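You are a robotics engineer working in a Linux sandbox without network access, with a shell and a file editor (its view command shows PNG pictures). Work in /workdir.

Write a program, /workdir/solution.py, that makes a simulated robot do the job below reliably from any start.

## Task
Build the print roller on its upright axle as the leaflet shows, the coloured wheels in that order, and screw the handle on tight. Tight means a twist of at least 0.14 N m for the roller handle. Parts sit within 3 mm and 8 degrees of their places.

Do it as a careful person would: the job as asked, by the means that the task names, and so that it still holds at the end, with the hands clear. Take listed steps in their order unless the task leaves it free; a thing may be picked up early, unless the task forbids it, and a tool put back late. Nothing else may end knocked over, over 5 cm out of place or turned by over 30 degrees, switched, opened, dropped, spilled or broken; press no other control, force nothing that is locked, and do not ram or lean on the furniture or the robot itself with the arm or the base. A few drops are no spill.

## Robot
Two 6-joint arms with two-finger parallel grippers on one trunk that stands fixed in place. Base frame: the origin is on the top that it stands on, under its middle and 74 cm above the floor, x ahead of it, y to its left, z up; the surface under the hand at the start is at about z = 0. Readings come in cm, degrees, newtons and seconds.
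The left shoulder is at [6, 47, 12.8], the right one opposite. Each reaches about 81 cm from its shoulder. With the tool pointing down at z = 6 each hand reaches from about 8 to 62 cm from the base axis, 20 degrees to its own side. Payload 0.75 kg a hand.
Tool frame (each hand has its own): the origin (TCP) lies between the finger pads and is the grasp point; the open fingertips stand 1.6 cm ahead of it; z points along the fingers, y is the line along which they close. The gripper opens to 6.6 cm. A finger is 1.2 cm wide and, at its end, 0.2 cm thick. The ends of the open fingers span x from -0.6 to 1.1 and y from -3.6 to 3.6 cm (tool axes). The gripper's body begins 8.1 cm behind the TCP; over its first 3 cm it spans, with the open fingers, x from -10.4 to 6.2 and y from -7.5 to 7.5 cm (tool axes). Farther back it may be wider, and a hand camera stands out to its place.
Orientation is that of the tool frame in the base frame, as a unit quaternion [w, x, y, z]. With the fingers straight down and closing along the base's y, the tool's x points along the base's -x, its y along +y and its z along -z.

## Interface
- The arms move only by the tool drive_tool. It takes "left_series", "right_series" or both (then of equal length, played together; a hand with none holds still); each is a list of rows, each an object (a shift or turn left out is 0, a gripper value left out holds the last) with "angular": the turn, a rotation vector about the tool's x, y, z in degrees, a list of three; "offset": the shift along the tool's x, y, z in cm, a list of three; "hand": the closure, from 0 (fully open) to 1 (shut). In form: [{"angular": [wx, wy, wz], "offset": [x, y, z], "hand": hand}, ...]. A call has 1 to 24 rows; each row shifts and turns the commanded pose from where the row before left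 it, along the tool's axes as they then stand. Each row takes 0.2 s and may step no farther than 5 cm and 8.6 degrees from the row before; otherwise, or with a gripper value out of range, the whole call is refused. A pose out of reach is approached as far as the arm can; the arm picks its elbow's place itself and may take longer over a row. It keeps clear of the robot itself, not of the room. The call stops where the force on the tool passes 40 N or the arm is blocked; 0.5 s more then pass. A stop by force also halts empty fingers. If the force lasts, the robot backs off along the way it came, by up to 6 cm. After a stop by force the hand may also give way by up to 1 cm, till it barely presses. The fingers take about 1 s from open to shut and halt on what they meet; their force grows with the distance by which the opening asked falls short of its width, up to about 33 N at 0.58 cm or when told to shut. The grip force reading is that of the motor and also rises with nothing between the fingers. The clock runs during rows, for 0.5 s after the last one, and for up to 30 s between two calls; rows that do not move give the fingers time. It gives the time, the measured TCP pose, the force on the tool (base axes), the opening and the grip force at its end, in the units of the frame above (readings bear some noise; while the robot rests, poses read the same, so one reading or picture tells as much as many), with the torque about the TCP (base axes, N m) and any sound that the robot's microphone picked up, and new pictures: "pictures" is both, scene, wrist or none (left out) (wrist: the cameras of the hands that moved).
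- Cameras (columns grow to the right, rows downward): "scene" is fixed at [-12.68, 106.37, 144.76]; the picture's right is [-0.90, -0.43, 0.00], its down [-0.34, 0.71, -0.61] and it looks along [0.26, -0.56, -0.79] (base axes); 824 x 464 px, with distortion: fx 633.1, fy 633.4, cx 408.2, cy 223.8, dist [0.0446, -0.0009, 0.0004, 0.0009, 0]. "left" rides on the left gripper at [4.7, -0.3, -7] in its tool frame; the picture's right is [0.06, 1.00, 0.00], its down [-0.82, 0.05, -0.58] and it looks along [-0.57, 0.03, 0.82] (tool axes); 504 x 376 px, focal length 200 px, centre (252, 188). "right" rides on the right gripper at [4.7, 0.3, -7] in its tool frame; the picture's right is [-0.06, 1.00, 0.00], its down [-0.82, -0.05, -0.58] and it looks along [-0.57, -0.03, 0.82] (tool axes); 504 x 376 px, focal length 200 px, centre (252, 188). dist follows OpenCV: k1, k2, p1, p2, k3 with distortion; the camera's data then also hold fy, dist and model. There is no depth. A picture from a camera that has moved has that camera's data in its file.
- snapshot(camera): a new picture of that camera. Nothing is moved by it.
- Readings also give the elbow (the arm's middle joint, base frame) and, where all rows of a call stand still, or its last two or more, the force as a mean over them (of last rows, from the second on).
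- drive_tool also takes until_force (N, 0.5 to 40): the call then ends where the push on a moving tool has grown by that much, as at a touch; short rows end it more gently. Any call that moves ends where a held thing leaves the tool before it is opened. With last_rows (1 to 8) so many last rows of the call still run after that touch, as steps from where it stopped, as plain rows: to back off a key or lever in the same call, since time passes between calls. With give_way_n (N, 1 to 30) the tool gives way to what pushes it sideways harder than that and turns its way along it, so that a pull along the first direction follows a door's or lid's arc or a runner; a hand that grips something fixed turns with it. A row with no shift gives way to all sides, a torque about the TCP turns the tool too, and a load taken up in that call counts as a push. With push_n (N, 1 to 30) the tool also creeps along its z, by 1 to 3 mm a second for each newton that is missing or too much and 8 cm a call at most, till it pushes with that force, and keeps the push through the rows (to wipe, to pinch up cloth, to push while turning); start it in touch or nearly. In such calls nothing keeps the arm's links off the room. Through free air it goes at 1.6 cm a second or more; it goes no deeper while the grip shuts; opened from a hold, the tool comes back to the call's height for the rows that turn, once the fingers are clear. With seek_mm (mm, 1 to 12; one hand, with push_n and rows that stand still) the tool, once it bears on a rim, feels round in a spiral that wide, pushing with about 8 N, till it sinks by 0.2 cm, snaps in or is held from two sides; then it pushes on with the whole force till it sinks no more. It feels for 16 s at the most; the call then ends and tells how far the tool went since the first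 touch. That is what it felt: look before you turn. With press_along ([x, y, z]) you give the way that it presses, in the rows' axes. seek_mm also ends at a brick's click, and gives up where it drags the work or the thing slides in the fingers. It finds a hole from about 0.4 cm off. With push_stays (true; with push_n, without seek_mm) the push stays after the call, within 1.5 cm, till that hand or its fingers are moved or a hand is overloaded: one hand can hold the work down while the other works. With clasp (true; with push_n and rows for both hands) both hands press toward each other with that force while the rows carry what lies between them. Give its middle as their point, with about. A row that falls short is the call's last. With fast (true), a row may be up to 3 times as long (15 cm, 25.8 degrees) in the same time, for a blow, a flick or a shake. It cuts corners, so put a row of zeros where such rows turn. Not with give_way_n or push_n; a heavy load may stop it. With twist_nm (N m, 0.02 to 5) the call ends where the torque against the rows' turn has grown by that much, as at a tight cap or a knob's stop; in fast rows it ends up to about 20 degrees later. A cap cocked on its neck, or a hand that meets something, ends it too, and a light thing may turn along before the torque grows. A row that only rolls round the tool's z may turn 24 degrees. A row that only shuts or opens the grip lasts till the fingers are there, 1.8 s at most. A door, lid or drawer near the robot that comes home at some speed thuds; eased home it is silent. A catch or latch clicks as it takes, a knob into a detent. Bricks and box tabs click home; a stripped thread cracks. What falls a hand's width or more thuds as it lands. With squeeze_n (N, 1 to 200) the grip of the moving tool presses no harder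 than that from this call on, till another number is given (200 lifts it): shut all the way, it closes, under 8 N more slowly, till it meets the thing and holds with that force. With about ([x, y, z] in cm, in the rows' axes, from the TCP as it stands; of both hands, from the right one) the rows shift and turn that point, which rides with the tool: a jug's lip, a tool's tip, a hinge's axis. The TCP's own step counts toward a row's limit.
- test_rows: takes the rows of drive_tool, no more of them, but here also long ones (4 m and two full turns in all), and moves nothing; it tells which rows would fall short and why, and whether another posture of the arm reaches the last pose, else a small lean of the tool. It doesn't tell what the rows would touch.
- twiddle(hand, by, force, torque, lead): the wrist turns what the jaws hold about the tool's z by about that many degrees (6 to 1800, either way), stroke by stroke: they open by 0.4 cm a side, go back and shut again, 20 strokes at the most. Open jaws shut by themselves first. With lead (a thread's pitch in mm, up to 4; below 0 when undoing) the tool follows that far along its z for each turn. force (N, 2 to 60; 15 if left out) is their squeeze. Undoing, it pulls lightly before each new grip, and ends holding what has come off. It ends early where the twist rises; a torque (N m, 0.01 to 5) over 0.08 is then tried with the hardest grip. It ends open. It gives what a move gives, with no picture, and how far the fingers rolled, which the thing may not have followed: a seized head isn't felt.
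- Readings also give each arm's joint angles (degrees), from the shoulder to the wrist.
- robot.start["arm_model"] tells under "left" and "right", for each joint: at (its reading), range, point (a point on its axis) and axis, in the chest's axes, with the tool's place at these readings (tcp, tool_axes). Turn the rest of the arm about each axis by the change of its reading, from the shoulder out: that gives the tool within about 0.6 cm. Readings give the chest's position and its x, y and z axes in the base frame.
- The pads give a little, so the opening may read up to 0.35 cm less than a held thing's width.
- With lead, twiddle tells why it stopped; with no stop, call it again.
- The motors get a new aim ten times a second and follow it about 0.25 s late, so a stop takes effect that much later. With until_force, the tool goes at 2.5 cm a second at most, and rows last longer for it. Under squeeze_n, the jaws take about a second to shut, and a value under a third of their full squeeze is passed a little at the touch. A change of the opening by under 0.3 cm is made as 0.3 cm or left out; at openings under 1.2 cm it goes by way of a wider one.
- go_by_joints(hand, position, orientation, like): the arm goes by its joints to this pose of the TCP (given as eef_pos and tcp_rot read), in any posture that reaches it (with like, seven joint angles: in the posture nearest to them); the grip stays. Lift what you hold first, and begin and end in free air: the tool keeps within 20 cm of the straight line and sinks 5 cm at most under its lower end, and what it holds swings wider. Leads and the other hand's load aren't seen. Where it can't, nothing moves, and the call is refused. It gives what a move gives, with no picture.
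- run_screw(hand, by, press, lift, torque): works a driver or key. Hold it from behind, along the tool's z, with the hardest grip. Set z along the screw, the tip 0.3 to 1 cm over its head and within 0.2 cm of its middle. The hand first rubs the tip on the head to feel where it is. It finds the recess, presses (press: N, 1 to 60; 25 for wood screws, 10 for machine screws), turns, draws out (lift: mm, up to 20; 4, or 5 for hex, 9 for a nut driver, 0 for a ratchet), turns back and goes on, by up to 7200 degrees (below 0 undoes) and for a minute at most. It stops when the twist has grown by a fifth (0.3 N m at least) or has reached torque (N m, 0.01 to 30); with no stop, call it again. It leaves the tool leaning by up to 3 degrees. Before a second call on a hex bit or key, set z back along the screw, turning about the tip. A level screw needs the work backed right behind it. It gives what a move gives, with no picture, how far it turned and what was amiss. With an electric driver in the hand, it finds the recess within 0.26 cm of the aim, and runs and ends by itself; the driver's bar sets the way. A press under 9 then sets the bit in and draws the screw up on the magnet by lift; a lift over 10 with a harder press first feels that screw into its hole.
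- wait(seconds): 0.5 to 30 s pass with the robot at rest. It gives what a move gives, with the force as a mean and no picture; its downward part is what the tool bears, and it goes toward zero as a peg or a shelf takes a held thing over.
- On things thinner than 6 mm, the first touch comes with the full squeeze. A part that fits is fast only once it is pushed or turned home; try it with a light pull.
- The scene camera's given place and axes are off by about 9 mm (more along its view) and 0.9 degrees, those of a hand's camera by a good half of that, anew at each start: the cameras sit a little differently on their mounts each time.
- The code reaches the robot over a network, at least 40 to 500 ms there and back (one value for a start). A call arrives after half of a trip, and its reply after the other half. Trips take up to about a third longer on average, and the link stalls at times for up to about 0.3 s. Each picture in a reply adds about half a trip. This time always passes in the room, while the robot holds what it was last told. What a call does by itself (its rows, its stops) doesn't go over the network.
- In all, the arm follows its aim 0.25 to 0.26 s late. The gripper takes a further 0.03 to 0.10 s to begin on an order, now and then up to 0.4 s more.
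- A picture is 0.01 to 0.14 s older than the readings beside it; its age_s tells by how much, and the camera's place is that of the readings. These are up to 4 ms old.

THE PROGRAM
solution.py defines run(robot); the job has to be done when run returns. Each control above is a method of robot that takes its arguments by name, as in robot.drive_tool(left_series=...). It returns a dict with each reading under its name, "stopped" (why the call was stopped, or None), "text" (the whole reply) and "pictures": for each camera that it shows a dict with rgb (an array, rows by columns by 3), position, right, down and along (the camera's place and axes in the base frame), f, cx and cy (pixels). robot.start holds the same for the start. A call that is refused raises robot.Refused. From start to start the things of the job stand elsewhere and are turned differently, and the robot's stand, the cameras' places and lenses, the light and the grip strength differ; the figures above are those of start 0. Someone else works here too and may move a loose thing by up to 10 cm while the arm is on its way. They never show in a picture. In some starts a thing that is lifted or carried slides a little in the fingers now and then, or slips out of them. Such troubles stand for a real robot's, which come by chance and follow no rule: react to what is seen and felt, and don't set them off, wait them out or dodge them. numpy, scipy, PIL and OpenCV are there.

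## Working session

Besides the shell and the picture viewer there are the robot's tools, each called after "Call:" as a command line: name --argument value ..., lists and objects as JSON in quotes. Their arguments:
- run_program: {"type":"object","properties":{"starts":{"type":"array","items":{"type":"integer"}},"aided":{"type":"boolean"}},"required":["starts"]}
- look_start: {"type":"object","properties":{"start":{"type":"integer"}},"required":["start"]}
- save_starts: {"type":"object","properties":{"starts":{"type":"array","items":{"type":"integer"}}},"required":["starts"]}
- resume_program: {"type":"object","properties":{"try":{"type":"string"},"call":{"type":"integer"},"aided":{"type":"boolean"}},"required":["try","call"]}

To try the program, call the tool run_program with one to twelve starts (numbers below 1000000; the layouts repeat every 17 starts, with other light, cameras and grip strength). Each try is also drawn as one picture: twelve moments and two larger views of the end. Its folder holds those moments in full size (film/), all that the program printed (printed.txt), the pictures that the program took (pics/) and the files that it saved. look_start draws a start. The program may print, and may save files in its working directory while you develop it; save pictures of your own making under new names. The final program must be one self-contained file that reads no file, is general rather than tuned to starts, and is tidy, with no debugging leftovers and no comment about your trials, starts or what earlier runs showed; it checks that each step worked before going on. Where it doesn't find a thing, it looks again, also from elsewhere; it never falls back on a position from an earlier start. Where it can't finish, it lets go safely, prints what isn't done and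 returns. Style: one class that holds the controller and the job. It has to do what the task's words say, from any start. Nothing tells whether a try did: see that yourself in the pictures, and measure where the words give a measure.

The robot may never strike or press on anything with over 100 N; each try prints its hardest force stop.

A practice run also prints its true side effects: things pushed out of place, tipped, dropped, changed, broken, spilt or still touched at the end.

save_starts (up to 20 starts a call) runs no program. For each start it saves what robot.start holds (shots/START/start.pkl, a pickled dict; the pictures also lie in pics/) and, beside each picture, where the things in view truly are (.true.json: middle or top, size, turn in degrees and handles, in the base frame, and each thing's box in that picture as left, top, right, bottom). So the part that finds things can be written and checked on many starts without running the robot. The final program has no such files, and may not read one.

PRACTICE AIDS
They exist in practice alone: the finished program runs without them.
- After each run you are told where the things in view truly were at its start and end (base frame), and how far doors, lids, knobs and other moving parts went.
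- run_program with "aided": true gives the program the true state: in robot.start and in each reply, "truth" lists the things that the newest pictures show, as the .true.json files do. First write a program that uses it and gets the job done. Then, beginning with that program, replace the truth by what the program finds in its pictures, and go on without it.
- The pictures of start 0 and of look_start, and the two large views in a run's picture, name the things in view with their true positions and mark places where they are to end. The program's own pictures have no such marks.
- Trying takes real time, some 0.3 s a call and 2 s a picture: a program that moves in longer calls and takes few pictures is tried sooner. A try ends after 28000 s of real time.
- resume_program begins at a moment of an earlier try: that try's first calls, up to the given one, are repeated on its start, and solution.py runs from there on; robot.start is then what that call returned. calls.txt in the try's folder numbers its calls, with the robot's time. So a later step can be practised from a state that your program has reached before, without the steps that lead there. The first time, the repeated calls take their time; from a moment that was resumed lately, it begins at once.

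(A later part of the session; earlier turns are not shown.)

```bash
cd /workdir; cat src/c_vision.py
```

```text
    # ---- Pictures ----

    def take_view(self, hand, picture):
        """A hand camera's picture with its colour masks, its slopes and the area that the fingers leave free."""
        rgb = cv2.GaussianBlur(picture["rgb"].astype(np.float32), (0, 0), 0.7)
        red, green, blue = np.moveaxis(np.log(rgb + 8), -1, 0)
        tones = np.dstack([red - green, blue - green, green])
        wood = cv2.inRange(tones, (0.08, -0.7, 4.0), (0.5, -0.15, 6.0)) > 0
        if wood.mean() > 0.03:
            self.arms[hand].wood = np.median(tones[wood], axis=0)
        tones -= self.arms[hand].wood
        tones = np.dstack([tones, tones[..., 0] + tones[..., 1] / 2])
        opponent = cv2.transform(rgb, np.array([[0.33, 0.33, 0.33], [0.9, -0.9, 0], [0, -0.9, 0.9]]))
        view = Record(hand=hand, joints=self.arms[hand].joints, opening=self.arms[hand].opening, rgb=rgb, tones=tones,
                      focal=picture["f"], centre=np.array([picture["cx"], picture["cy"]]) - 0.5,
                      masks={kind: cv2.inRange(tones, *zip(*ranges)) for kind, ranges in COLOURS.items()},
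                      slopes=[cv2.Sobel(opponent, -1, dx, 1 - dx, scale=1 / 8) for dx in (1, 0)])
        self.mask_fingers(view)
        return view

    def mask_fingers(self, view):
        view.free = view.unhidden = np.zeros(view.rgb.shape[:2], np.uint8)
        view.free[3:-3, 3:-3] = 255
        to_camera = np.linalg.inv(self.mount(view.hand))
        for side in (1, -1):
            corners, backs = (self.pixels(view, place(to_camera, p)) for p in self.finger_corners(side, view.opening))
            ends = corners + 900 * (backs - corners) / np.linalg.norm(backs - corners, axis=1, keepdims=True)
            wedge = np.int32([*corners, *ends[::-1]])
            cv2.fillPoly(view.free, [wedge], 0)
            cv2.polylines(view.free, [wedge], True, 0, 5)

    @staticmethod
    def finger_corners(side, opening):
        """The two corners of a fingertip and a point on the edge behind each, in the tool frame."""
        corners = np.array([[x, opening / 2 + 0.02, TIP_Z] for x in (TIP_FAR, TIP_NEAR)])
        return corners * (1, side, 1), (corners + 2 * np.array([FAR_EDGE, NEAR_EDGE])) * (1, side, 1)

    @staticmethod
    def pixels(view, points):
        """Where points of the camera's frame lie in its picture."""
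        return view.centre + view.focal * points[..., :2] / np.maximum(points[..., 2:], 1e-3)

    @staticmethod
    def sample(image, pixels):
        grid = np.clip(pixels, -9, 9999).astype(np.float32).reshape(-1, pixels.shape[-2], 2)
        return cv2.remap(image, grid, None, cv2.INTER_LINEAR).reshape(pixels.shape[:-1] + image.shape[2:])

    def camera(self, view):
        return self.tool(view.hand, view.joints) @ self.mount(view.hand)

    def project(self, view, points):
        return self.pixels(view, place(np.linalg.inv(self.camera(view)), points))

    def point_at(self, view, pixel, height):
        """The point at this height that a pixel shows; a ray that never comes down gives a far one."""
        camera = self.camera(view)
        ray = camera[:3, :3] @ np.r_[(pixel - view.centre) / view.focal, 1]
        return camera[:3, 3] + ray * (height - camera[2, 3]) / min(ray[2], -1e-3)

    # ---- Fitting shapes to pictures ----

    @staticmethod
    def shape(kind, eye):
        """What an eye sees of a thing: its edges, and spots inside and outside its colour."""
        toward, none = heading(eye), np.empty((0, 6))
        if kind == "leaflet":
            lean, half = turn("x", 90 - LEAFLET_LEAN), LEAFLET_WIDTH / 2
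            corners = place(lean, [(-half, LEAFLET_HEIGHT, 0), (-half, 0, 0), (half, 0, 0), (half, LEAFLET_HEIGHT, 0)])
            margin = [(x, y, 0) for x in (-19, -11.5, -8.5, -1.5, 1.5, 8.5, 19.7) for y in (1.6, 10.5)]
            drawn = [(x, y, 0) for x, y in WHEEL_PANELS] + list(arc(1.8, 0, 6)[:, :3] + (*TOP_VIEW_PANEL, 0))
            table = [(x, -1.5, 0) for x in (-18, -6, 6, 18)] + [(x * (half + 1.5), 0.5, 0) for x in (-1, -1, 1, 1)]
            return Record(edges=np.vstack([line(a, b, 12) for a, b in zip(corners, corners[1:])]), colour="spacer",
                          inside=place(lean, margin), outside=np.r_[place(lean, drawn), table])
        if kind == "socket":
            edges = [arc(FLANGE_RADIUS, FLANGE_TOP, 12, toward, 220), arc(SOCKET_RADIUS, SOCKET_TOP, 8, toward, 180)]
            inside = [arc(1.6, FLANGE_TOP, 6, toward, 220), arc(2.4, SOCKET_TOP, 6, toward, 160),
                      arc(SOCKET_RADIUS, 2.0, 6, toward, 120)]
            outside = [arc(4.2, z, 2, toward, 360) for z in (1, 3, 5, 7)] + [arc(4.6, 0, 4, toward, 120)]
            return Record(edges=np.vstack(edges), inside=np.vstack(inside), outside=np.vstack(outside),
                          colour="end disc")
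        flanks = [line((x, y, CHAMFER_TOP), (x, y, STUD_TOP)) for x, y, *_ in arc(STUD_RADIUS, 0, 2, toward)]
        if kind == "stud":
            return Record(edges=np.vstack([*flanks, arc(STUD_RADIUS - 0.06, STUD_TOP, 16)]), inside=none, outside=none)
        if kind == "shaft":
            shaft = solid_edges([polygon(SHAFT, z, 4) for z in (SHAFT_TOP - 4, SHAFT_TOP)], eye, 10)
            shaft = shaft[shaft[:, 2] > SHAFT_TOP - 4]
            crown = arc(STUD_RADIUS - 0.06, STUD_TOP - 0.04, 6, toward + 180, 150)
            far = (shaft[:, 2] == SHAFT_TOP) & (shaft[:, :2] @ eye[:2] < 0)
            return Record(edges=np.vstack([shaft[~far], *flanks, crown]), inside=none, outside=none)
        radius, height = SIZES[kind]
        if kind == "handle":
            half = [polygon(HANDLE_FLATS, height / 2 - HANDLE_BEVEL, 6), polygon(HANDLE_FLATS - 0.33, height / 2, 6)]
            edges = solid_edges([ring * (1, 1, -1) for ring in half[::-1]] + half, eye, 6, creases=False)
            inside = [arc(0.9, z, 6) for z in (-2, 0, 2)]
            outside = [arc(radius + 0.6, z, 2, toward) for z in range(-2, 3)]
            return Record(edges=edges, inside=np.vstack(inside), outside=np.vstack(outside), colour=kind)
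        top = np.copysign(height / 2, eye[2])
        corners = polygon(HOLE, top * (1 - DISC_BEVEL / height), 4)
        edges = [arc(radius - DISC_BEVEL, top, 32), arc(radius - DISC_BEVEL, -top, 8, toward, 120)]
        edges += [line(corners[i - 1], corners[i], 7) for i in range(4)]
        outside = [arc(radius + 0.5, top, 8, toward + 180, 200), arc(radius + 0.5, -top, 6, toward, 160)]
        return Record(edges=np.vstack(edges), inside=arc(radius / 2 + 0.5, top, 16), outside=np.vstack(outside),
                      colour=kind)

    def match(self, view, shape, poses):
        """How well a shape at these poses in the camera's frame lies on edges and colour, and how much is in view."""
        pixels = self.pixels(view, place(poses, shape.edges[:, :3]))
        along = self.pixels(view, place(poses, shape.edges[:, :3] + 0.01 * shape.edges[:, 3:])) - pixels
        along /= np.linalg.norm(along, axis=-1, keepdims=True) + 1e-9
        rightward, downwards = (self.sample(slope, pixels) for slope in view.slopes)
        strength = np.linalg.norm(rightward * along[..., 1:] - downwards * along[..., :1], axis=-1)
        free = self.sample(view.unhidden, pixels) / 255
        edges = 0.3 + np.mean(free * (strength / (strength + 8) - 0.3), axis=-1)
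        colour = np.zeros_like(edges)
        for spots, sign in ((shape.inside, 1), (shape.outside, -1)):
            if len(spots):
                pixels = self.pixels(view, place(poses, spots[:, :3]))
                shown = self.sample(view.free, pixels) / 255
                share = self.sample(view.masks[shape.colour], pixels) / 255
                colour += sign * (shown * share).sum(axis=-1) / (shown.sum(axis=-1) + 1)
        return edges, colour, free.mean(axis=-1)

    def search(self, score, pose, spread, crowd=240):
        """The best pose near this one, by evolving a crowd of steps with the given spread."""
        spread = np.array(spread, float)
        steps = self.random.normal(size=(crowd, 6)) * (spread > 0)
        steps[0] = 0
        for _ in range(3 + 3 * np.count_nonzero(spread)):
            scores = score(pose @ step_pose(steps * spread)) - 0.003 * np.sum(steps ** 2, axis=1)
            best = steps[np.argsort(-scores)[:24]]
            a, b, c = best[self.random.integers(24, size=(3, 176))]
            steps = np.r_[best, a + self.random.uniform(0.1, 0.8, (176, 1)) * (b - c)]
        return pose @ step_pose(best[0] * spread)

    def fit(self, views, kind, pose, spread, crowd=240, axes=None):
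        """Fits a thing to views, from a rough pose and the spread of its turn and shift in its own or other axes."""
        offset = np.eye(4) if axes is None else np.linalg.inv(axes) @ pose
        from_cameras = [np.linalg.inv(self.camera(view)) for view in views]
        shapes = [self.shape(kind, np.linalg.inv(back @ pose)[:3, 3]) for back in from_cameras]

        def matches(poses):
            return np.mean([self.match(view, shape, back @ poses) for view, shape, back
                            in zip(views, shapes, from_cameras)], axis=0)

        def score(poses):
            edges, colour, _ = matches(poses @ offset)
            return edges + 0.4 * colour

        pose = self.search(score, pose @ np.linalg.inv(offset), spread, crowd) @ offset
        edges, colour, shown = matches(pose)
        return Record(pose=pose, edges=edges, colour=colour, shown=shown, score=edges + 0.4 * colour)

    # ---- Calibration ----

    def note(self, view, thing, pose, point=(0, 0, 0)):
        """Notes where a view shows a point of a thing that stands still; a thing of None is the tool itself."""
        self.sightings.append(Record(hand=HANDS.index(view.hand), joints=view.joints, thing=thing, point=point,
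                                     pixel=self.project(view, place(pose, point)),
                                     lens=Record(focal=view.focal, centre=view.centre)))

    def calibrate(self, tolerance=0.5):
        """Adjusts the arms' errors and the things' places until they explain all sightings."""
        seen = self.sightings
        things = list({id(s.thing): s.thing for s in seen if s.thing}.values())
        index = np.array([[id(t) for t in things].index(id(s.thing)) if s.thing else -1 for s in seen])
        points = np.array([place(s.thing.pose, s.point) if s.thing else s.point for s in seen])
        hands, joints, pixels = (np.array([getattr(s, name) for s in seen]) for name in ("hand", "joints", "pixel"))

        def residuals(unknowns):
            moves = np.r_[unknowns[30:].reshape(-1, 2), [[0, 0]]]
            moved = np.c_[points[:, :2] + moves[index], points[:, 2], np.ones(len(seen))]
            misses, drifts = np.zeros((len(seen), 2)), []
            for number, hand in enumerate(HANDS):
                self.arms[hand].errors = unknowns[15 * number:15 * number + 15] * ERROR_SIZES
                drifts += list((self.tool(hand, STRAIGHT_AHEAD) - arm_frames(hand, STRAIGHT_AHEAD)[1])[:3, 3] / 0.2)
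                own = hands == number
                if own.any():
                    tools = np.where(index[own, None, None] < 0, np.eye(4), self.tool(hand, joints[own]))
                    local = np.linalg.solve(tools @ self.mount(hand), moved[own, :, None])[:, :3, 0]
                    misses[own] = self.pixels(seen[own.argmax()].lens, local) - pixels[own]
            return np.r_[misses.ravel() / tolerance, 0.6 * unknowns[:30], drifts]

        start = np.r_[np.ravel([self.arms[hand].errors / ERROR_SIZES for hand in HANDS]), np.zeros(2 * len(things))]
        unknowns = least_squares(residuals, start, loss="soft_l1", ftol=1e-5, max_nfev=60).x
        misses = np.hypot(*residuals(unknowns)[:2 * len(seen)].reshape(-1, 2).T)
        for thing, move in zip(things, unknowns[30:].reshape(-1, 2)):
            thing.pose = shift(*move) @ thing.pose
        self.sightings = [s for s, miss in zip(seen, misses) if miss < 5 or not s.thing]
        return misses * tolerance

    def note_fingertips(self, views):
        """Finds the open fingertips in the median of one hand's views, in which the room is blurred away."""
        view = Record(**vars(views[0]))
        grey = np.median([each.tones[..., 2] for each in views], axis=0)
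        view.slopes = [40 * cv2.Sobel(np.exp(grey), -1, dx, 1 - dx, scale=1 / 8)[..., None].repeat(3, 2)
                       for dx in (1, 0)]
        view.free = view.unhidden = np.full_like(view.free, 255)
        view.masks = {"finger": np.uint8(grey < -0.5) * 255}
        back = np.linalg.inv(self.mount(view.hand))
        for side in (1, -1):
            corners, backs = self.finger_corners(side, OPENING)
            middle = corners.mean(axis=0)
            corners, backs = corners - middle, backs - middle
            edges = np.vstack([line(*corners, 12), line(corners[0], backs[0], 12), line(corners[1], backs[1], 12)])
            inside = line(np.zeros(3), backs.mean(axis=0))
            shape = Record(edges=edges, inside=inside, outside=-inside, colour="finger")
            pose = self.search(lambda poses: np.dot((1, 0.4, 0), self.match(view, shape, back @ poses)),
                               shift(*middle), (0, 0, 3, 0.4, 0.4, 0.1), 600)
            self.note(view, None, self.tool(view.hand, view.joints) @ pose @ shift(*-middle), corners[1] + middle)

    # ---- Finding things ----

    @staticmethod
    def rest_poses(kind):
        """The poses in which a part can rest on the table, over the origin."""
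        radius, height = SIZES[kind]
        middle, rolls = (HANDLE_FLATS / 2, (0,)) if kind == "handle" else (radius, (0, 22, 45, 68))
        return [shift(z=height / 2)] + [shift(z=middle) @ turn("x", 90) @ turn("z", roll) for roll in rolls]

    def fit_resting(self, views, kind, pose, looseness):
        """Fits a part that can only turn and shift on the table."""
        return self.fit(views, kind, pose, looseness * np.array([0, 0, 40, 0.4, 0.4, 0]), axes=shift(*pose[:3, 3]))

    def patches(self, view, kind):
        """The middles of the patches that have the colour and the size of such a part, whole and on the table."""
        radius, height = (2.0, HANDLE_FLATS) if kind == "handle" else SIZES[kind]
        body = np.r_[arc(radius, 0, 16), arc(radius, height, 16)][:, :3]
        mask = cv2.medianBlur(view.masks[kind], 3) & view.free
        clear = cv2.erode(view.free, np.ones((3, 3)))
        middles = []
        for contour in cv2.findContours(mask, cv2.RETR_EXTERNAL, cv2.CHAIN_APPROX_NONE)[0]:
            hull = cv2.moments(cv2.convexHull(contour))
            if hull["m00"] < 40 or np.mean(clear[contour[:, 0, 1], contour[:, 0, 0]] == 0) > 0.12:
                continue
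            middle = self.point_at(view, np.array([hull["m10"], hull["m01"]]) / hull["m00"], height / 2)
            outline = cv2.convexHull(np.float32(self.project(view, body + (*middle[:2], 0))))
            printed = self.off_leaflet(np.linspace(middle, self.camera(view)[:3, 3], 30)).min() < 0
            on_table = -12 < middle[0] < 75 and abs(middle[1]) < 75 and not printed
            if on_table and 0.5 < hull["m00"] / cv2.contourArea(outline) < 1.6:
                middles.append(middle)
        return middles

    def clusters(self, views, kind, reach):
        """The patches of all views as groups of (view, middle) that lie together, the largest first."""
        patches = [(view, middle) for view in views for middle in self.patches(view, kind)]
        groups = []
        while patches:
            middles = np.array([middle for _, middle in patches])
            near = np.linalg.norm(middles[:, None] - middles, axis=2) < reach
            members = near[near.sum(axis=1).argmax()]
            groups.append([patch for patch, member in zip(patches, members) if member])
            patches = [patch for patch, member in zip(patches, members) if not member]
        return groups

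    def find(self, views, kind):
        """The parts of a kind that these views show on the table, the surest first."""
        parts = []
        for group in self.clusters(views, kind, 2.0):
            middle = np.median([middle for _, middle in group], axis=0)
            nearest = sorted((view for view, _ in group), key=lambda v: np.linalg.norm(self.camera(v)[:3, 3] - middle))
            pixel = self.project(nearest[0], middle)
            facing = turn("z", heading(self.camera(nearest[0])[:3, 3] - middle) + 45)
            poses = [shift(*self.point_at(nearest[0], pixel, rest[2, 3])[:2]) @ facing @ rest
                     for rest in self.rest_poses(kind)]
            for seen in [nearest[:2]] + [[view] for view in nearest[:3] if len(nearest) > 1]:  # one may be half hidden
                fit = max((self.fit_resting(seen, kind, pose, 1.1) for pose in poses),
                          key=lambda fit: fit.score + 0.06 * upright(fit.pose))
                fit = self.fit_resting(seen, kind, fit.pose, 0.3)
                if kind == "handle" or upright(fit.pose):
                    found = self.convincing(fit)
                else:  # on its edge a disc has its face in the shade, and in a single view the stud looks the same
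                    found = len(seen) > 1 and self.plausible(fit) and fit.edges > 0.58
                if found:
                    parts.append(Record(kind=kind, pose=fit.pose, views=nearest, fit=fit))
                    break
        return sorted(parts, key=lambda part: -part.fit.score - 0.1 * len(part.views))

    @staticmethod
    def convincing(fit):
        """Whether a fit is good enough to believe in a part that was not expected there."""
        return fit.edges > 0.48 and fit.colour > 0.72 and fit.shown > 0.5

    @staticmethod
    def plausible(fit):
        """Whether a fit is good enough to believe in a part that was expected there."""
        return fit.edges > 0.43 and fit.colour > 0.5 and fit.shown > 0.4

    def fit_held(self, view, kind, pose):
        """Fits a part that may have slid, rolled and swung between the finger pads from this pose."""
        pads = self.tool(view.hand, view.joints) @ shift(FINGER_X, 0, TIP_Z / 2)
        rolls, slides = ((0, 30), (-2, 0, 2)) if kind == "handle" else ((0,), (0,))
        guesses = [pads @ turn("y", swing) @ np.linalg.inv(pads) @ pose @ turn("z", roll) @ shift(z=slide)
                   for swing, roll, slide in product(range(-80, 81, 20), rolls, slides)]
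        fits = [self.fit([view], kind, guess, (0, 7, 0, 0.6, 0, 0.6), axes=pads) for guess in guesses]
        fits = [self.fit([view], kind, fit.pose, (2, 2, 10, 0.1, 0.1, 0.1), 600)
                for fit in sorted(fits, key=lambda fit: fit.score)[-3:]]
        return max(fits, key=lambda fit: fit.score)

    def sight(self, view, part):
        """Notes a resting part in one view, if that shows it well."""
        fit = self.fit_resting([view], part.kind, part.pose, 0.25)
        if self.convincing(fit) and fit.shown > 0.8:
            self.note(view, part, fit.pose)

    def calibrate_roughly(self, views):
        """A first calibration on the fingertips and on the colour patches of the parts that cannot be mixed up."""
        for _ in range(2):
            self.sightings = []
            for hand in HANDS:
                self.note_fingertips([view for view in views if view.hand == hand])
            self.calibrate()
        for view in views:
            self.mask_fingers(view)
        for kind in (*WHEELS, "handle"):
            for group in self.clusters(views, kind, 8.0)[:1]:
                mark = Record(pose=shift(*np.median([middle for _, middle in group], axis=0)))
                for view, middle in group:
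                    self.note(view, mark, shift(*middle))
        self.calibrate(1.5)
        self.sightings = [sighting for sighting in self.sightings if not sighting.thing]

    def showing(self, views, points):
        """The views that show these points, the nearest first."""
        shown = [view for view in views if self.sample(view.free, self.project(view, points)).mean() > 170]
        return sorted(shown, key=lambda view: np.linalg.norm(self.camera(view)[:3, 3] - np.mean(points, axis=0)))

    def find_axle(self, views):
        """The axle, found as the tall brown socket that all views agree on, or None."""
        grid = np.array(list(product(range(5, 60), range(-45, 46), (1.5, 3.0, 6.3, 7.2)))).reshape(-1, 4, 3)
        pixels = [self.project(view, grid) for view in views]
        free = [self.sample(view.free, uv) / 255 for view, uv in zip(views, pixels)]
        brown = [self.sample(view.masks["end disc"], uv) / 255 for view, uv in zip(views, pixels)]
        column = grid[np.argmax(np.multiply(free, brown).sum(axis=(0, 2)) / (np.sum(free, axis=(0, 2)) + 8))]
        showing = self.showing(views, column)[:5]
        if len(showing) > 1:
            fit = self.fit(showing, "socket", shift(*column[0, :2]), (0, 0, 0, 1.2, 1.2, 0))
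            if fit.edges > 0.35 and fit.colour > 0.35:
                return Record(pose=fit.pose)
        return None

    def find_leaflet(self, views):
        """The leaflet's place and the order of the wheels on it, or None."""
        fit = self.fit(views, "leaflet", shift(55) @ turn("z", -90), (0, 0, 15, 25, 12, 0), 4000)
        board = fit.pose @ turn("x", 90 - LEAFLET_LEAN)
        showing = self.showing(views, place(board, [(x, y, 0) for x in (-20, 0, 20) for y in (1, 15)]))
        if showing:
            fit = self.fit(showing, "leaflet", fit.pose, (0, 0, 2, 1.5, 1, 0))
            board = fit.pose @ turn("x", 90 - LEAFLET_LEAN)
        patch = np.array(list(product(np.linspace(-1.8, 1.8, 7), np.linspace(-0.8, 0.8, 4), [0])))
        votes = np.zeros((4, 4))
        for (panel, spot), view in product(enumerate(WHEEL_PANELS), views):
            pixels = self.project(view, place(board, patch + (*spot, 0)))
            near = np.linalg.norm(self.sample(view.tones, pixels)[:, None, :2] - PRINTED_COLOURS, axis=2) < 0.22
            votes[panel] += np.mean(near & (self.sample(view.free, pixels) > 0)[:, None], axis=0)
        order = list(max(permutations(range(4)), key=lambda order: votes[range(4), order].sum()))
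        if fit.colour < 0.4 or list(votes.argmax(axis=1)) != order or votes.max(axis=1).min() < 0.3:
            return None
        return Record(pose=fit.pose, wheels=[WHEELS[number] for number in order])
```

```bash
cd /workdir; sed -n 1,330p src/d_job.py
```

```text
    # ---- Looking round ----

    def tour(self, hand, stations):
        """Views from those of the stations that the hand can get to."""
        views = []
        for station in stations:
            self.park(HANDS[hand == "left"])
            path = self.route(hand, station, OPENING)
            if path is not None:
                views.append(self.travel(hand, path, OPENING))
            else: say("station skipped", hand, station[:3, 3])  #dbg
        return views

    def look_round(self, offset):
        """Views of the whole table from both hands."""
        return [view for hand in HANDS
                for view in self.tour(hand, [self.station(hand, *np.add(spot, offset)) for spot in LOOKOUTS])]

    def look_at(self, point, yaws, pitches, distance):
        """A list with one view of a point, in one of these directions and rather in an early one; or an empty list."""
        tools = np.array([downward(point, yaw, pitch) for yaw, pitch in product(yaws, pitches)])
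        tools = tools @ shift(*-distance * CAMERA_AXIS)
        costs = np.array([self.strain(hand, tools, OPENING, self.posts()) + 0.2 * self.arms[hand].parked
                          for hand in HANDS]) + np.linspace(0, 1, len(tools))
        for number, index in self.cheapest(costs, 4):
            views = self.tour(HANDS[number], [tools[index]])
            if views:
                return views
        return []

    @staticmethod
    def cheapest(costs, count):
        """The places of the lowest finite costs in a table."""
        order = np.argsort(costs, axis=None)[:count]
        return [np.unravel_index(index, costs.shape) for index in order if np.isfinite(costs.flat[index])]

    def survey(self):
        """Finds the axle, the leaflet and the parts, and calibrates the arms on them."""
        views = []
        for offset in LOOKOUT_OFFSETS:
            views += self.look_round(offset)
            self.calibrate_roughly(views)
            self.leaflet = self.find_leaflet(views)
            self.parts = [part for kind, count in STOCK.items() for part in self.find(views, kind)[:count]]
            for part in self.parts:
                for view in vars(part).pop("views")[:9]:
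                    self.sight(view, part)
            self.calibrate()
            say("survey", len(self.parts), len(self.sightings), *[arm.errors for arm in self.arms.values()])  #dbg
            axle = self.find_axle(views)
            if axle and self.leaflet and len(self.parts) == sum(STOCK.values()):
                break
        if not axle or not self.leaflet:
            raise Stuck("the axle or the leaflet cannot be found")
        self.axle = axle
        say("axle", axle.pose[:2, 3], "leaflet", self.leaflet.pose[:2, 3], self.leaflet.wheels)  #dbg

    def axle_lookout(self, hand, swing):
        """A pose from which the hand's camera looks at the tip of the axle, swung round it by some degrees."""
        yaw, pitches = heading(self.axle.pose[:2, 3] - SHOULDER[hand][:2]) + swing, np.arange(0, -50, -6)
        tools = np.array([downward(self.axle.pose[:3, 3] + (0, 0, 22), yaw, pitch) for pitch in pitches]) @ shift(1.0)
        costs = self.strain(hand, tools, OPENING, self.posts()) + abs(pitches + 15) / 60
        return [tools[index] for index in self.cheapest(costs, 1)]

    def measure_axle(self):
        """Measures the place of the axle's tip and the turn of its square from close by."""
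        views, swings = [], np.array([-35, 0, 35]) + self.random.uniform(-8, 8)
        for hand in reversed(HANDS):
            views += self.tour(hand, [tool for swing in swings for tool in self.axle_lookout(hand, swing)])
        fit = self.fit(views, "shaft", self.axle.pose, (0, 0, 30, 0.2, 0.2, 0), 1000) if len(views) > 1 else None
        if not fit or fit.edges < 0.36:
            raise Trouble("the tip of the axle could not be made out")
        self.axle.pose = fit.pose
        for view in views:  # the two hands may still disagree on the place by several millimetres
            own = [other for other in views if other.hand == view.hand]
            rough = self.fit(own, "shaft", fit.pose, (0, 0, 0, 0.4, 0.4, 0), 1500)
            seen = self.fit([view], "shaft", rough.pose, (0, 0, 0, 0.08, 0.08, 0))
            say("   shaft seen", view.hand, rough.edges, seen.edges, (seen.pose - fit.pose)[:2, 3])  #dbg
            if seen.edges > 0.4:
                self.note(view, self.axle, seen.pose, (0, 0, CHAMFER_TOP))
        self.calibrate()
        self.axle.pose = self.fit(views, "shaft", self.axle.pose, (0, 0, 4, 0.02, 0.02, 0)).pose
        say("shaft", len(views), fit.edges, self.axle.pose[:2, 3], wrap(heading(fit.pose[:, 0]), 90), wrap(heading(self.axle.pose[:, 0]), 90))  #dbg

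    def stack_top(self):
        return FLANGE_TOP + sum(SIZES[kind][1] for kind in self.stack)

    def loose(self, kind):
        return [part for part in self.parts if part.kind == kind]

    def forget(self, part):
        self.parts = [other for other in self.parts if other is not part]
        self.last_seen[part.kind] = part.pose[:3, 3]

    def update_parts(self, views):
        """Takes in the loose parts that these views show at new places."""
        for kind, count in STOCK.items():
            count -= self.stack.count(kind)
            for part in self.find(views, kind)[:count] if count else ():
                known = sorted(self.loose(kind), key=lambda other: apart(other.pose, part.pose))
                gap = apart(known[0].pose, part.pose) if known else np.inf
                if len(known) == count and 2.5 < gap < 12:
                    self.forget(known[0])
                if len(self.loose(kind)) < count and gap > 2.5:
                    say("new place", kind, part.pose[:3, 3], part.fit.edges, part.fit.colour)  #dbg
                    self.parts.append(Record(kind=kind, pose=part.pose))

    def locate(self, kind):
        """Looks until all loose parts of a kind are known: first where one was last seen, then over the whole table."""
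        count, views = STOCK[kind] - self.stack.count(kind), []
        for yaw in (45, -75, 165) if kind in self.last_seen else ():
            if len(self.loose(kind)) < count:
                point = self.last_seen[kind] * (1, 1, 0)
                views += self.look_at(point, yaw + np.array([0, 25, -25, 50, -50]), (5, -10), 22)
                self.update_parts(views)
        for offset in LOOKOUT_OFFSETS:
            if len(self.loose(kind)) < count:
                self.update_parts(self.look_round(offset))
        if len(self.loose(kind)) < count:
            raise Stuck(f"a {kind} cannot be found")

    def confirm(self, view, part):
        """The pose of a part in a close view; if it is not where it was, takes in what the view shows instead."""
        fit = self.fit_resting([view], part.kind, part.pose, 0.4)
        say("confirm", part.kind, fit.edges, fit.colour, fit.shown, "moved", step_between(part.pose, fit.pose)); show(self, view, [(part.kind, fit.pose)], "pre")  #dbg
        if not self.plausible(fit) or apart(fit.pose, part.pose) > 0.8:
            self.forget(part)
            self.update_parts([view])
            raise Trouble(f"the {part.kind} is not where it was")
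        return fit.pose

    def find_bore(self, part):
        """Looks at an end of the loose handle, if one can be seen, and turns its frame so that the bore is at -z."""
        height = SIZES["handle"][1]
        for end in (-1, 1, -1):
            if not upright(part.pose):
                yaws = heading(-end * part.pose[:, 2]) + np.array([0, 15, -15, 30, -30])
                views = self.look_at(place(part.pose, (0, 0, end * height / 2)), yaws, (-20, -8), 8)
            else:
                views = self.look_at(part.pose[:3, 3] + (0, 0, height / 2), range(-90, 270, 30), (0, -12), 6)
            for view in views:
                pose = self.confirm(view, part)
                facing = np.sign((np.linalg.inv(pose) @ self.camera(view))[2, 3])
                middle, ring = (self.sample(view.rgb, self.project(view, place(pose, spots[:, :3]))).mean()
                                for spots in (arc(0.15, facing * height / 2, 8), arc(0.8, facing * height / 2, 16)))
                say("bore", facing, middle, ring, middle / ring)  #dbg
                if not 0.7 < middle / ring < 0.88:
                    bore = facing if middle / ring < 0.8 else -facing
                    part.pose = pose @ turn("y", 0 if bore < 0 else 180)
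                    return

    # ---- Choosing grips ----

    @staticmethod
    def opening_for(kind):
        return min(OPENING, max(2 * SIZES[kind][0], SIZES[kind][1]) + 1.7)

    @staticmethod
    def grips_on(kind, pose):
        """Ways to hold a part that rests like this, as its poses in the tool frame."""
        half, middle = SIZES[kind][1] / 2, pose[:3, 3]
        if kind != "handle" and upright(pose):
            yaws = heading(pose[:, 0]) + np.arange(0, 360, 10)
            ways = product([middle], yaws, (-49, -40, -31, -22, -13, -4, 18, 32))
        elif kind != "handle":  # on its edge
            ways = product([middle], heading(pose[:, 2]) + np.array([0, 180, 12, 192, -12, 168]), (-34, -20, -6))
        elif not upright(pose):  # by its sides, or else by its ends
            half, yaws = HANDLE_FLATS / 2, heading(pose[:, 2]) + np.array([0, 180])
            ways = [*product([place(pose, (0, 0, 0.6))], yaws, (-52, -47, -38, -24, -10, 5, 20, 32, 36, 40)),
                    *product([middle], yaws + 90, range(-50, 31, 16))]
        elif pose[2, 2] < 0:
            ways = product([middle], heading(pose[:, 0]) + np.arange(0, 360, 60), (-52, 43))
        else:
            return shift(z=TIP_Z - HANDLE_OVERLAP + half) @ turn("x", 180) @ turn("z", np.arange(0, 360, 60))
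        tools = []
        for point, yaw, pitch in ways:
            tilt = np.radians(abs(pitch))
            tip = half / 4.5 - 0.04 + (TIP_NEAR - FINGER_X) * np.sin(tilt)  # just above the table
            pad = max(half, tip + 0.25)
            depth = min(1.0, (pad - tip) / np.cos(tilt))
            tools.append(downward(point + (0, 0, pad - half), yaw, pitch) @ shift(-FINGER_X, 0, depth - TIP_Z))
        return np.linalg.inv(tools) @ pose

    @staticmethod
    def endwise(grips):
        """Whether the fingers close along the part's axis."""
        return abs(grips[..., 1, 2]) > 0.7

    @staticmethod
    def stance(grips):
        """The pitch that the tool has when the part it holds is upright."""
        return np.degrees(np.arctan2(grips[..., 0, 2], -grips[..., 2, 2]))

    def axle_hand(self):
        return min(HANDS, key=lambda hand: np.linalg.norm(self.axle.pose[:3, 3] - SHOULDER[hand]))

    def descent_costs(self, hand, kind, tools, posts):
        """The cost of coming down to these tool poses."""
        return np.max([self.strain(hand, shift(z=z) @ tools, self.opening_for(kind), posts)
                       for z in (0, APPROACH / 2, APPROACH)], axis=0)

    def mounting_costs(self, hand, kind, grips):
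        """The turns that a part may have on the axle, and the cost of putting it there for each turn and grip."""
        turns = np.arange(0, 360, 30 if kind == "handle" else 90)
        seats = self.axle.pose @ turn("z", turns)[:, None] @ np.linalg.inv(grips)
        levels = STUD_TOP + (0.9 if kind == "handle" else 2.0), max(self.stack_top(), 9.5)
        costs = np.max([self.strain(hand, shift(z=level + SIZES[kind][1] / 2) @ seats, self.opening_for(kind),
                                    self.posts(self.axle)) for level in levels], axis=0)
        if kind != "handle":
            return turns, np.where(self.stance(grips) < 10, costs + (self.stance(grips) / 45) ** 2, np.inf)
        twist = self.joints_for(hand, shift(z=STUD_TOP) @ seats)[..., 5]
        straight = (grips[:, 2, 2] < -0.995) & (abs(grips[:, 0, 3]) < 0.35) & (grips[:, 2, 3] < 2.8)
        return turns, np.where(straight & (hand == self.axle_hand()), costs / 3 + abs(twist / 120 + 1), np.inf)

    def prospects(self, hand, kind, grips):
        """The cost of what is left to do with each grip: the mounting itself, or setting the part down first."""
        stance = self.stance(grips)
        relay = np.where((stance > -60) & (stance < 45), RELAY_COST + (stance / 90) ** 2, 2.5 * RELAY_COST)
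        relay[self.endwise(grips)] = 3.5 * RELAY_COST
        return np.minimum(self.mounting_costs(hand, kind, grips)[1].min(axis=0), relay)

    def repeats(self, hand, tools):
        """How often the hand has already gone for each of these poses, or for one much like it."""
        tried = np.reshape(self.arms[hand].tried, (-1, 4, 4))
        return (abs(tools[..., None, :, :] - tried) < (0.22, 0.22, 0.22, 1.0)).all(axis=(-2, -1)).sum(axis=-1)

    # ---- Taking and setting down ----

    def take(self, kind):
        """Picks up a part of this kind with the hand and the grip that promise best; gives the hand."""
        self.locate(kind)
        parts = self.loose(kind)
        perched = [part for part in parts if part.pose[2, 3] > FLANGE_TOP]
        parts, ignored = perched or parts, [self.axle] * bool(perched)
        if kind == "handle":
            self.find_bore(parts[0])
        grips = self.grips_on(kind, parts[0].pose)
        tools = np.array([part.pose for part in parts])[:, None] @ np.linalg.inv(grips)
        costs = np.array([[self.descent_costs(hand, kind, tools[number], self.posts(part, *ignored))
                           for number, part in enumerate(parts)] + self.prospects(hand, kind, grips) for hand in HANDS])
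        for _ in range(12):
            for side, number, index in self.cheapest(costs + [self.repeats(hand, tools) for hand in HANDS], 1):
                hand, tool = HANDS[side], tools[number, index]
                self.arms[hand].tried.append(tool)
                self.park(HANDS[1 - side])
                path = self.route(hand, shift(z=APPROACH) @ tool, OPENING, then=[tool])
                if path is not None:
                    say("TAKE", kind, parts[number].pose[:3, 3], hand, "cost", costs[side, number, index], "joints", self.joints_for(hand, tool), "pitch", np.degrees(np.arcsin(tool[2, 0])))  #dbg
                    self.pick(hand, parts[number], grips[index], path)
                    return hand
        self.forget(parts[0])
        raise Trouble(f"there is no way to take the {kind}")

    def pick(self, hand, part, grip, path):
        """Comes down on a part, looking twice that it is still there, then grips and lifts it."""
        arm, to_tool = self.arms[hand], np.linalg.inv(grip)
        view = self.travel(hand, path, self.opening_for(part.kind))
        pose = self.confirm(view, part)
        if apart(pose, part.pose) < 0.3:
            self.note(view, part, pose)
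            self.calibrate()
        else:
            part.pose = pose
        hover = top_of(part.kind, pose) + 0.7 - place(pose @ to_tool, (FINGER_X, 0, TIP_Z))[2]
        view = self.glide(hand, shift(z=hover) @ pose @ to_tool, look=True)
        pose = self.confirm(view, part)
        # The arm may hang higher or lower than it reads, so the part's height is taken from the picture as well.
        pose = self.fit([view], part.kind, pose, (0, 0, 3, 0.25, 0.25, 0.2), 600, shift(*pose[:3, 3])).pose
        say("height", pose[2, 3] - part.pose[2, 3])  #dbg
        tool = pose @ to_tool
        self.glide(hand, shift(z=0.1) @ tool, 0.5, free=False)
        if self.miss(hand, tool)[2] > 0.7:
            self.forget(part)
            raise Trouble(f"the fingers met something over the {part.kind}")
        self.settle(hand, tool, 0.16, tries=4)
        if np.linalg.norm(self.miss(hand, tool)) > 0.5:
            raise Trouble(f"the fingers do not come to rest at the {part.kind}")
        self.forget(part)
        self.grip(hand, 0)
        say("gripped", arm.opening, self.miss(hand, tool))  #dbg
        arm.load = Record(kind=part.kind, grip=np.linalg.inv(self.tool(hand)) @ pose, sure=True)
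        arm.load.grip[1, 3] = 0
        if part.kind != "handle" and arm.load.grip[2, 2] > 0:  # either face of a disc may be its top
            arm.load.grip = arm.load.grip @ turn("x", 180)
        if not self.holding(hand):
            raise Trouble(f"the fingers missed the {part.kind}")
        self.unchecked = False
        self.measure_load(self.glide(hand, shift(z=APPROACH) @ tool, look=True))

    def holding(self, hand):
        """Whether the fingers stand as far apart as their load is wide."""
        load = self.arms[hand].load
        width = SIZES[load.kind][1] if self.endwise(load.grip) else 2 * SIZES[load.kind][0]
        return -0.9 < self.arms[hand].opening - width < 0.4

    def measure_load(self, view):
        """Measures how the part lies in the fingers."""
        load, tool = self.arms[view.hand].load, self.tool(view.hand, view.joints)
        if not self.holding(view.hand):
            raise Trouble(f"the {load.kind} has left the fingers")
        before = tool @ load.grip
        view.unhidden = np.full_like(view.free, 255)  # the fingers hide nothing that lies between them
        play = (1, 1, 2.5, 0.1, 0.1, 0.1)
        fit = self.fit([view], load.kind, before, play, 600)
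        say("load", fit.edges, fit.colour, fit.shown, "change", step_between(before, fit.pose))  #dbg
        if not alike(before, fit.pose):
            fit = self.fit([view], load.kind, fit.pose, play, 600)
            say("  again", fit.edges, fit.colour, fit.shown, "change", step_between(before, fit.pose), "SLID")  #dbg
        load.sure = self.plausible(fit)
        step = step_between(before, fit.pose)
        steady = np.linalg.norm(step[:2]) < 1.4 and np.linalg.norm(step[3:]) < 0.09
        if not load.sure or (fit.edges < 0.6 and not steady):
            swung = self.fit_held(view, load.kind, before)
            say("  wide", swung.edges, swung.colour, swung.shown, step_between(before, swung.pose), *["SLID"] * int(swung.score > fit.score + 0.07))  #dbg
            if swung.score > fit.score + 0.07:
                fit, load.sure = swung, self.convincing(swung)
        show(self, view, [(load.kind, fit.pose)], "load")  #dbg
        if load.sure:
            load.grip = np.linalg.inv(tool) @ fit.pose

    def check_load(self, view):
        """Makes sure that the part lies in the fingers about as before."""
        load = self.arms[view.hand].load
        before = load.grip
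        self.measure_load(view)
        if not alike(before, load.grip):
            raise Trouble(f"the {load.kind} has moved in the fingers")

    def let_go(self, hand):
```

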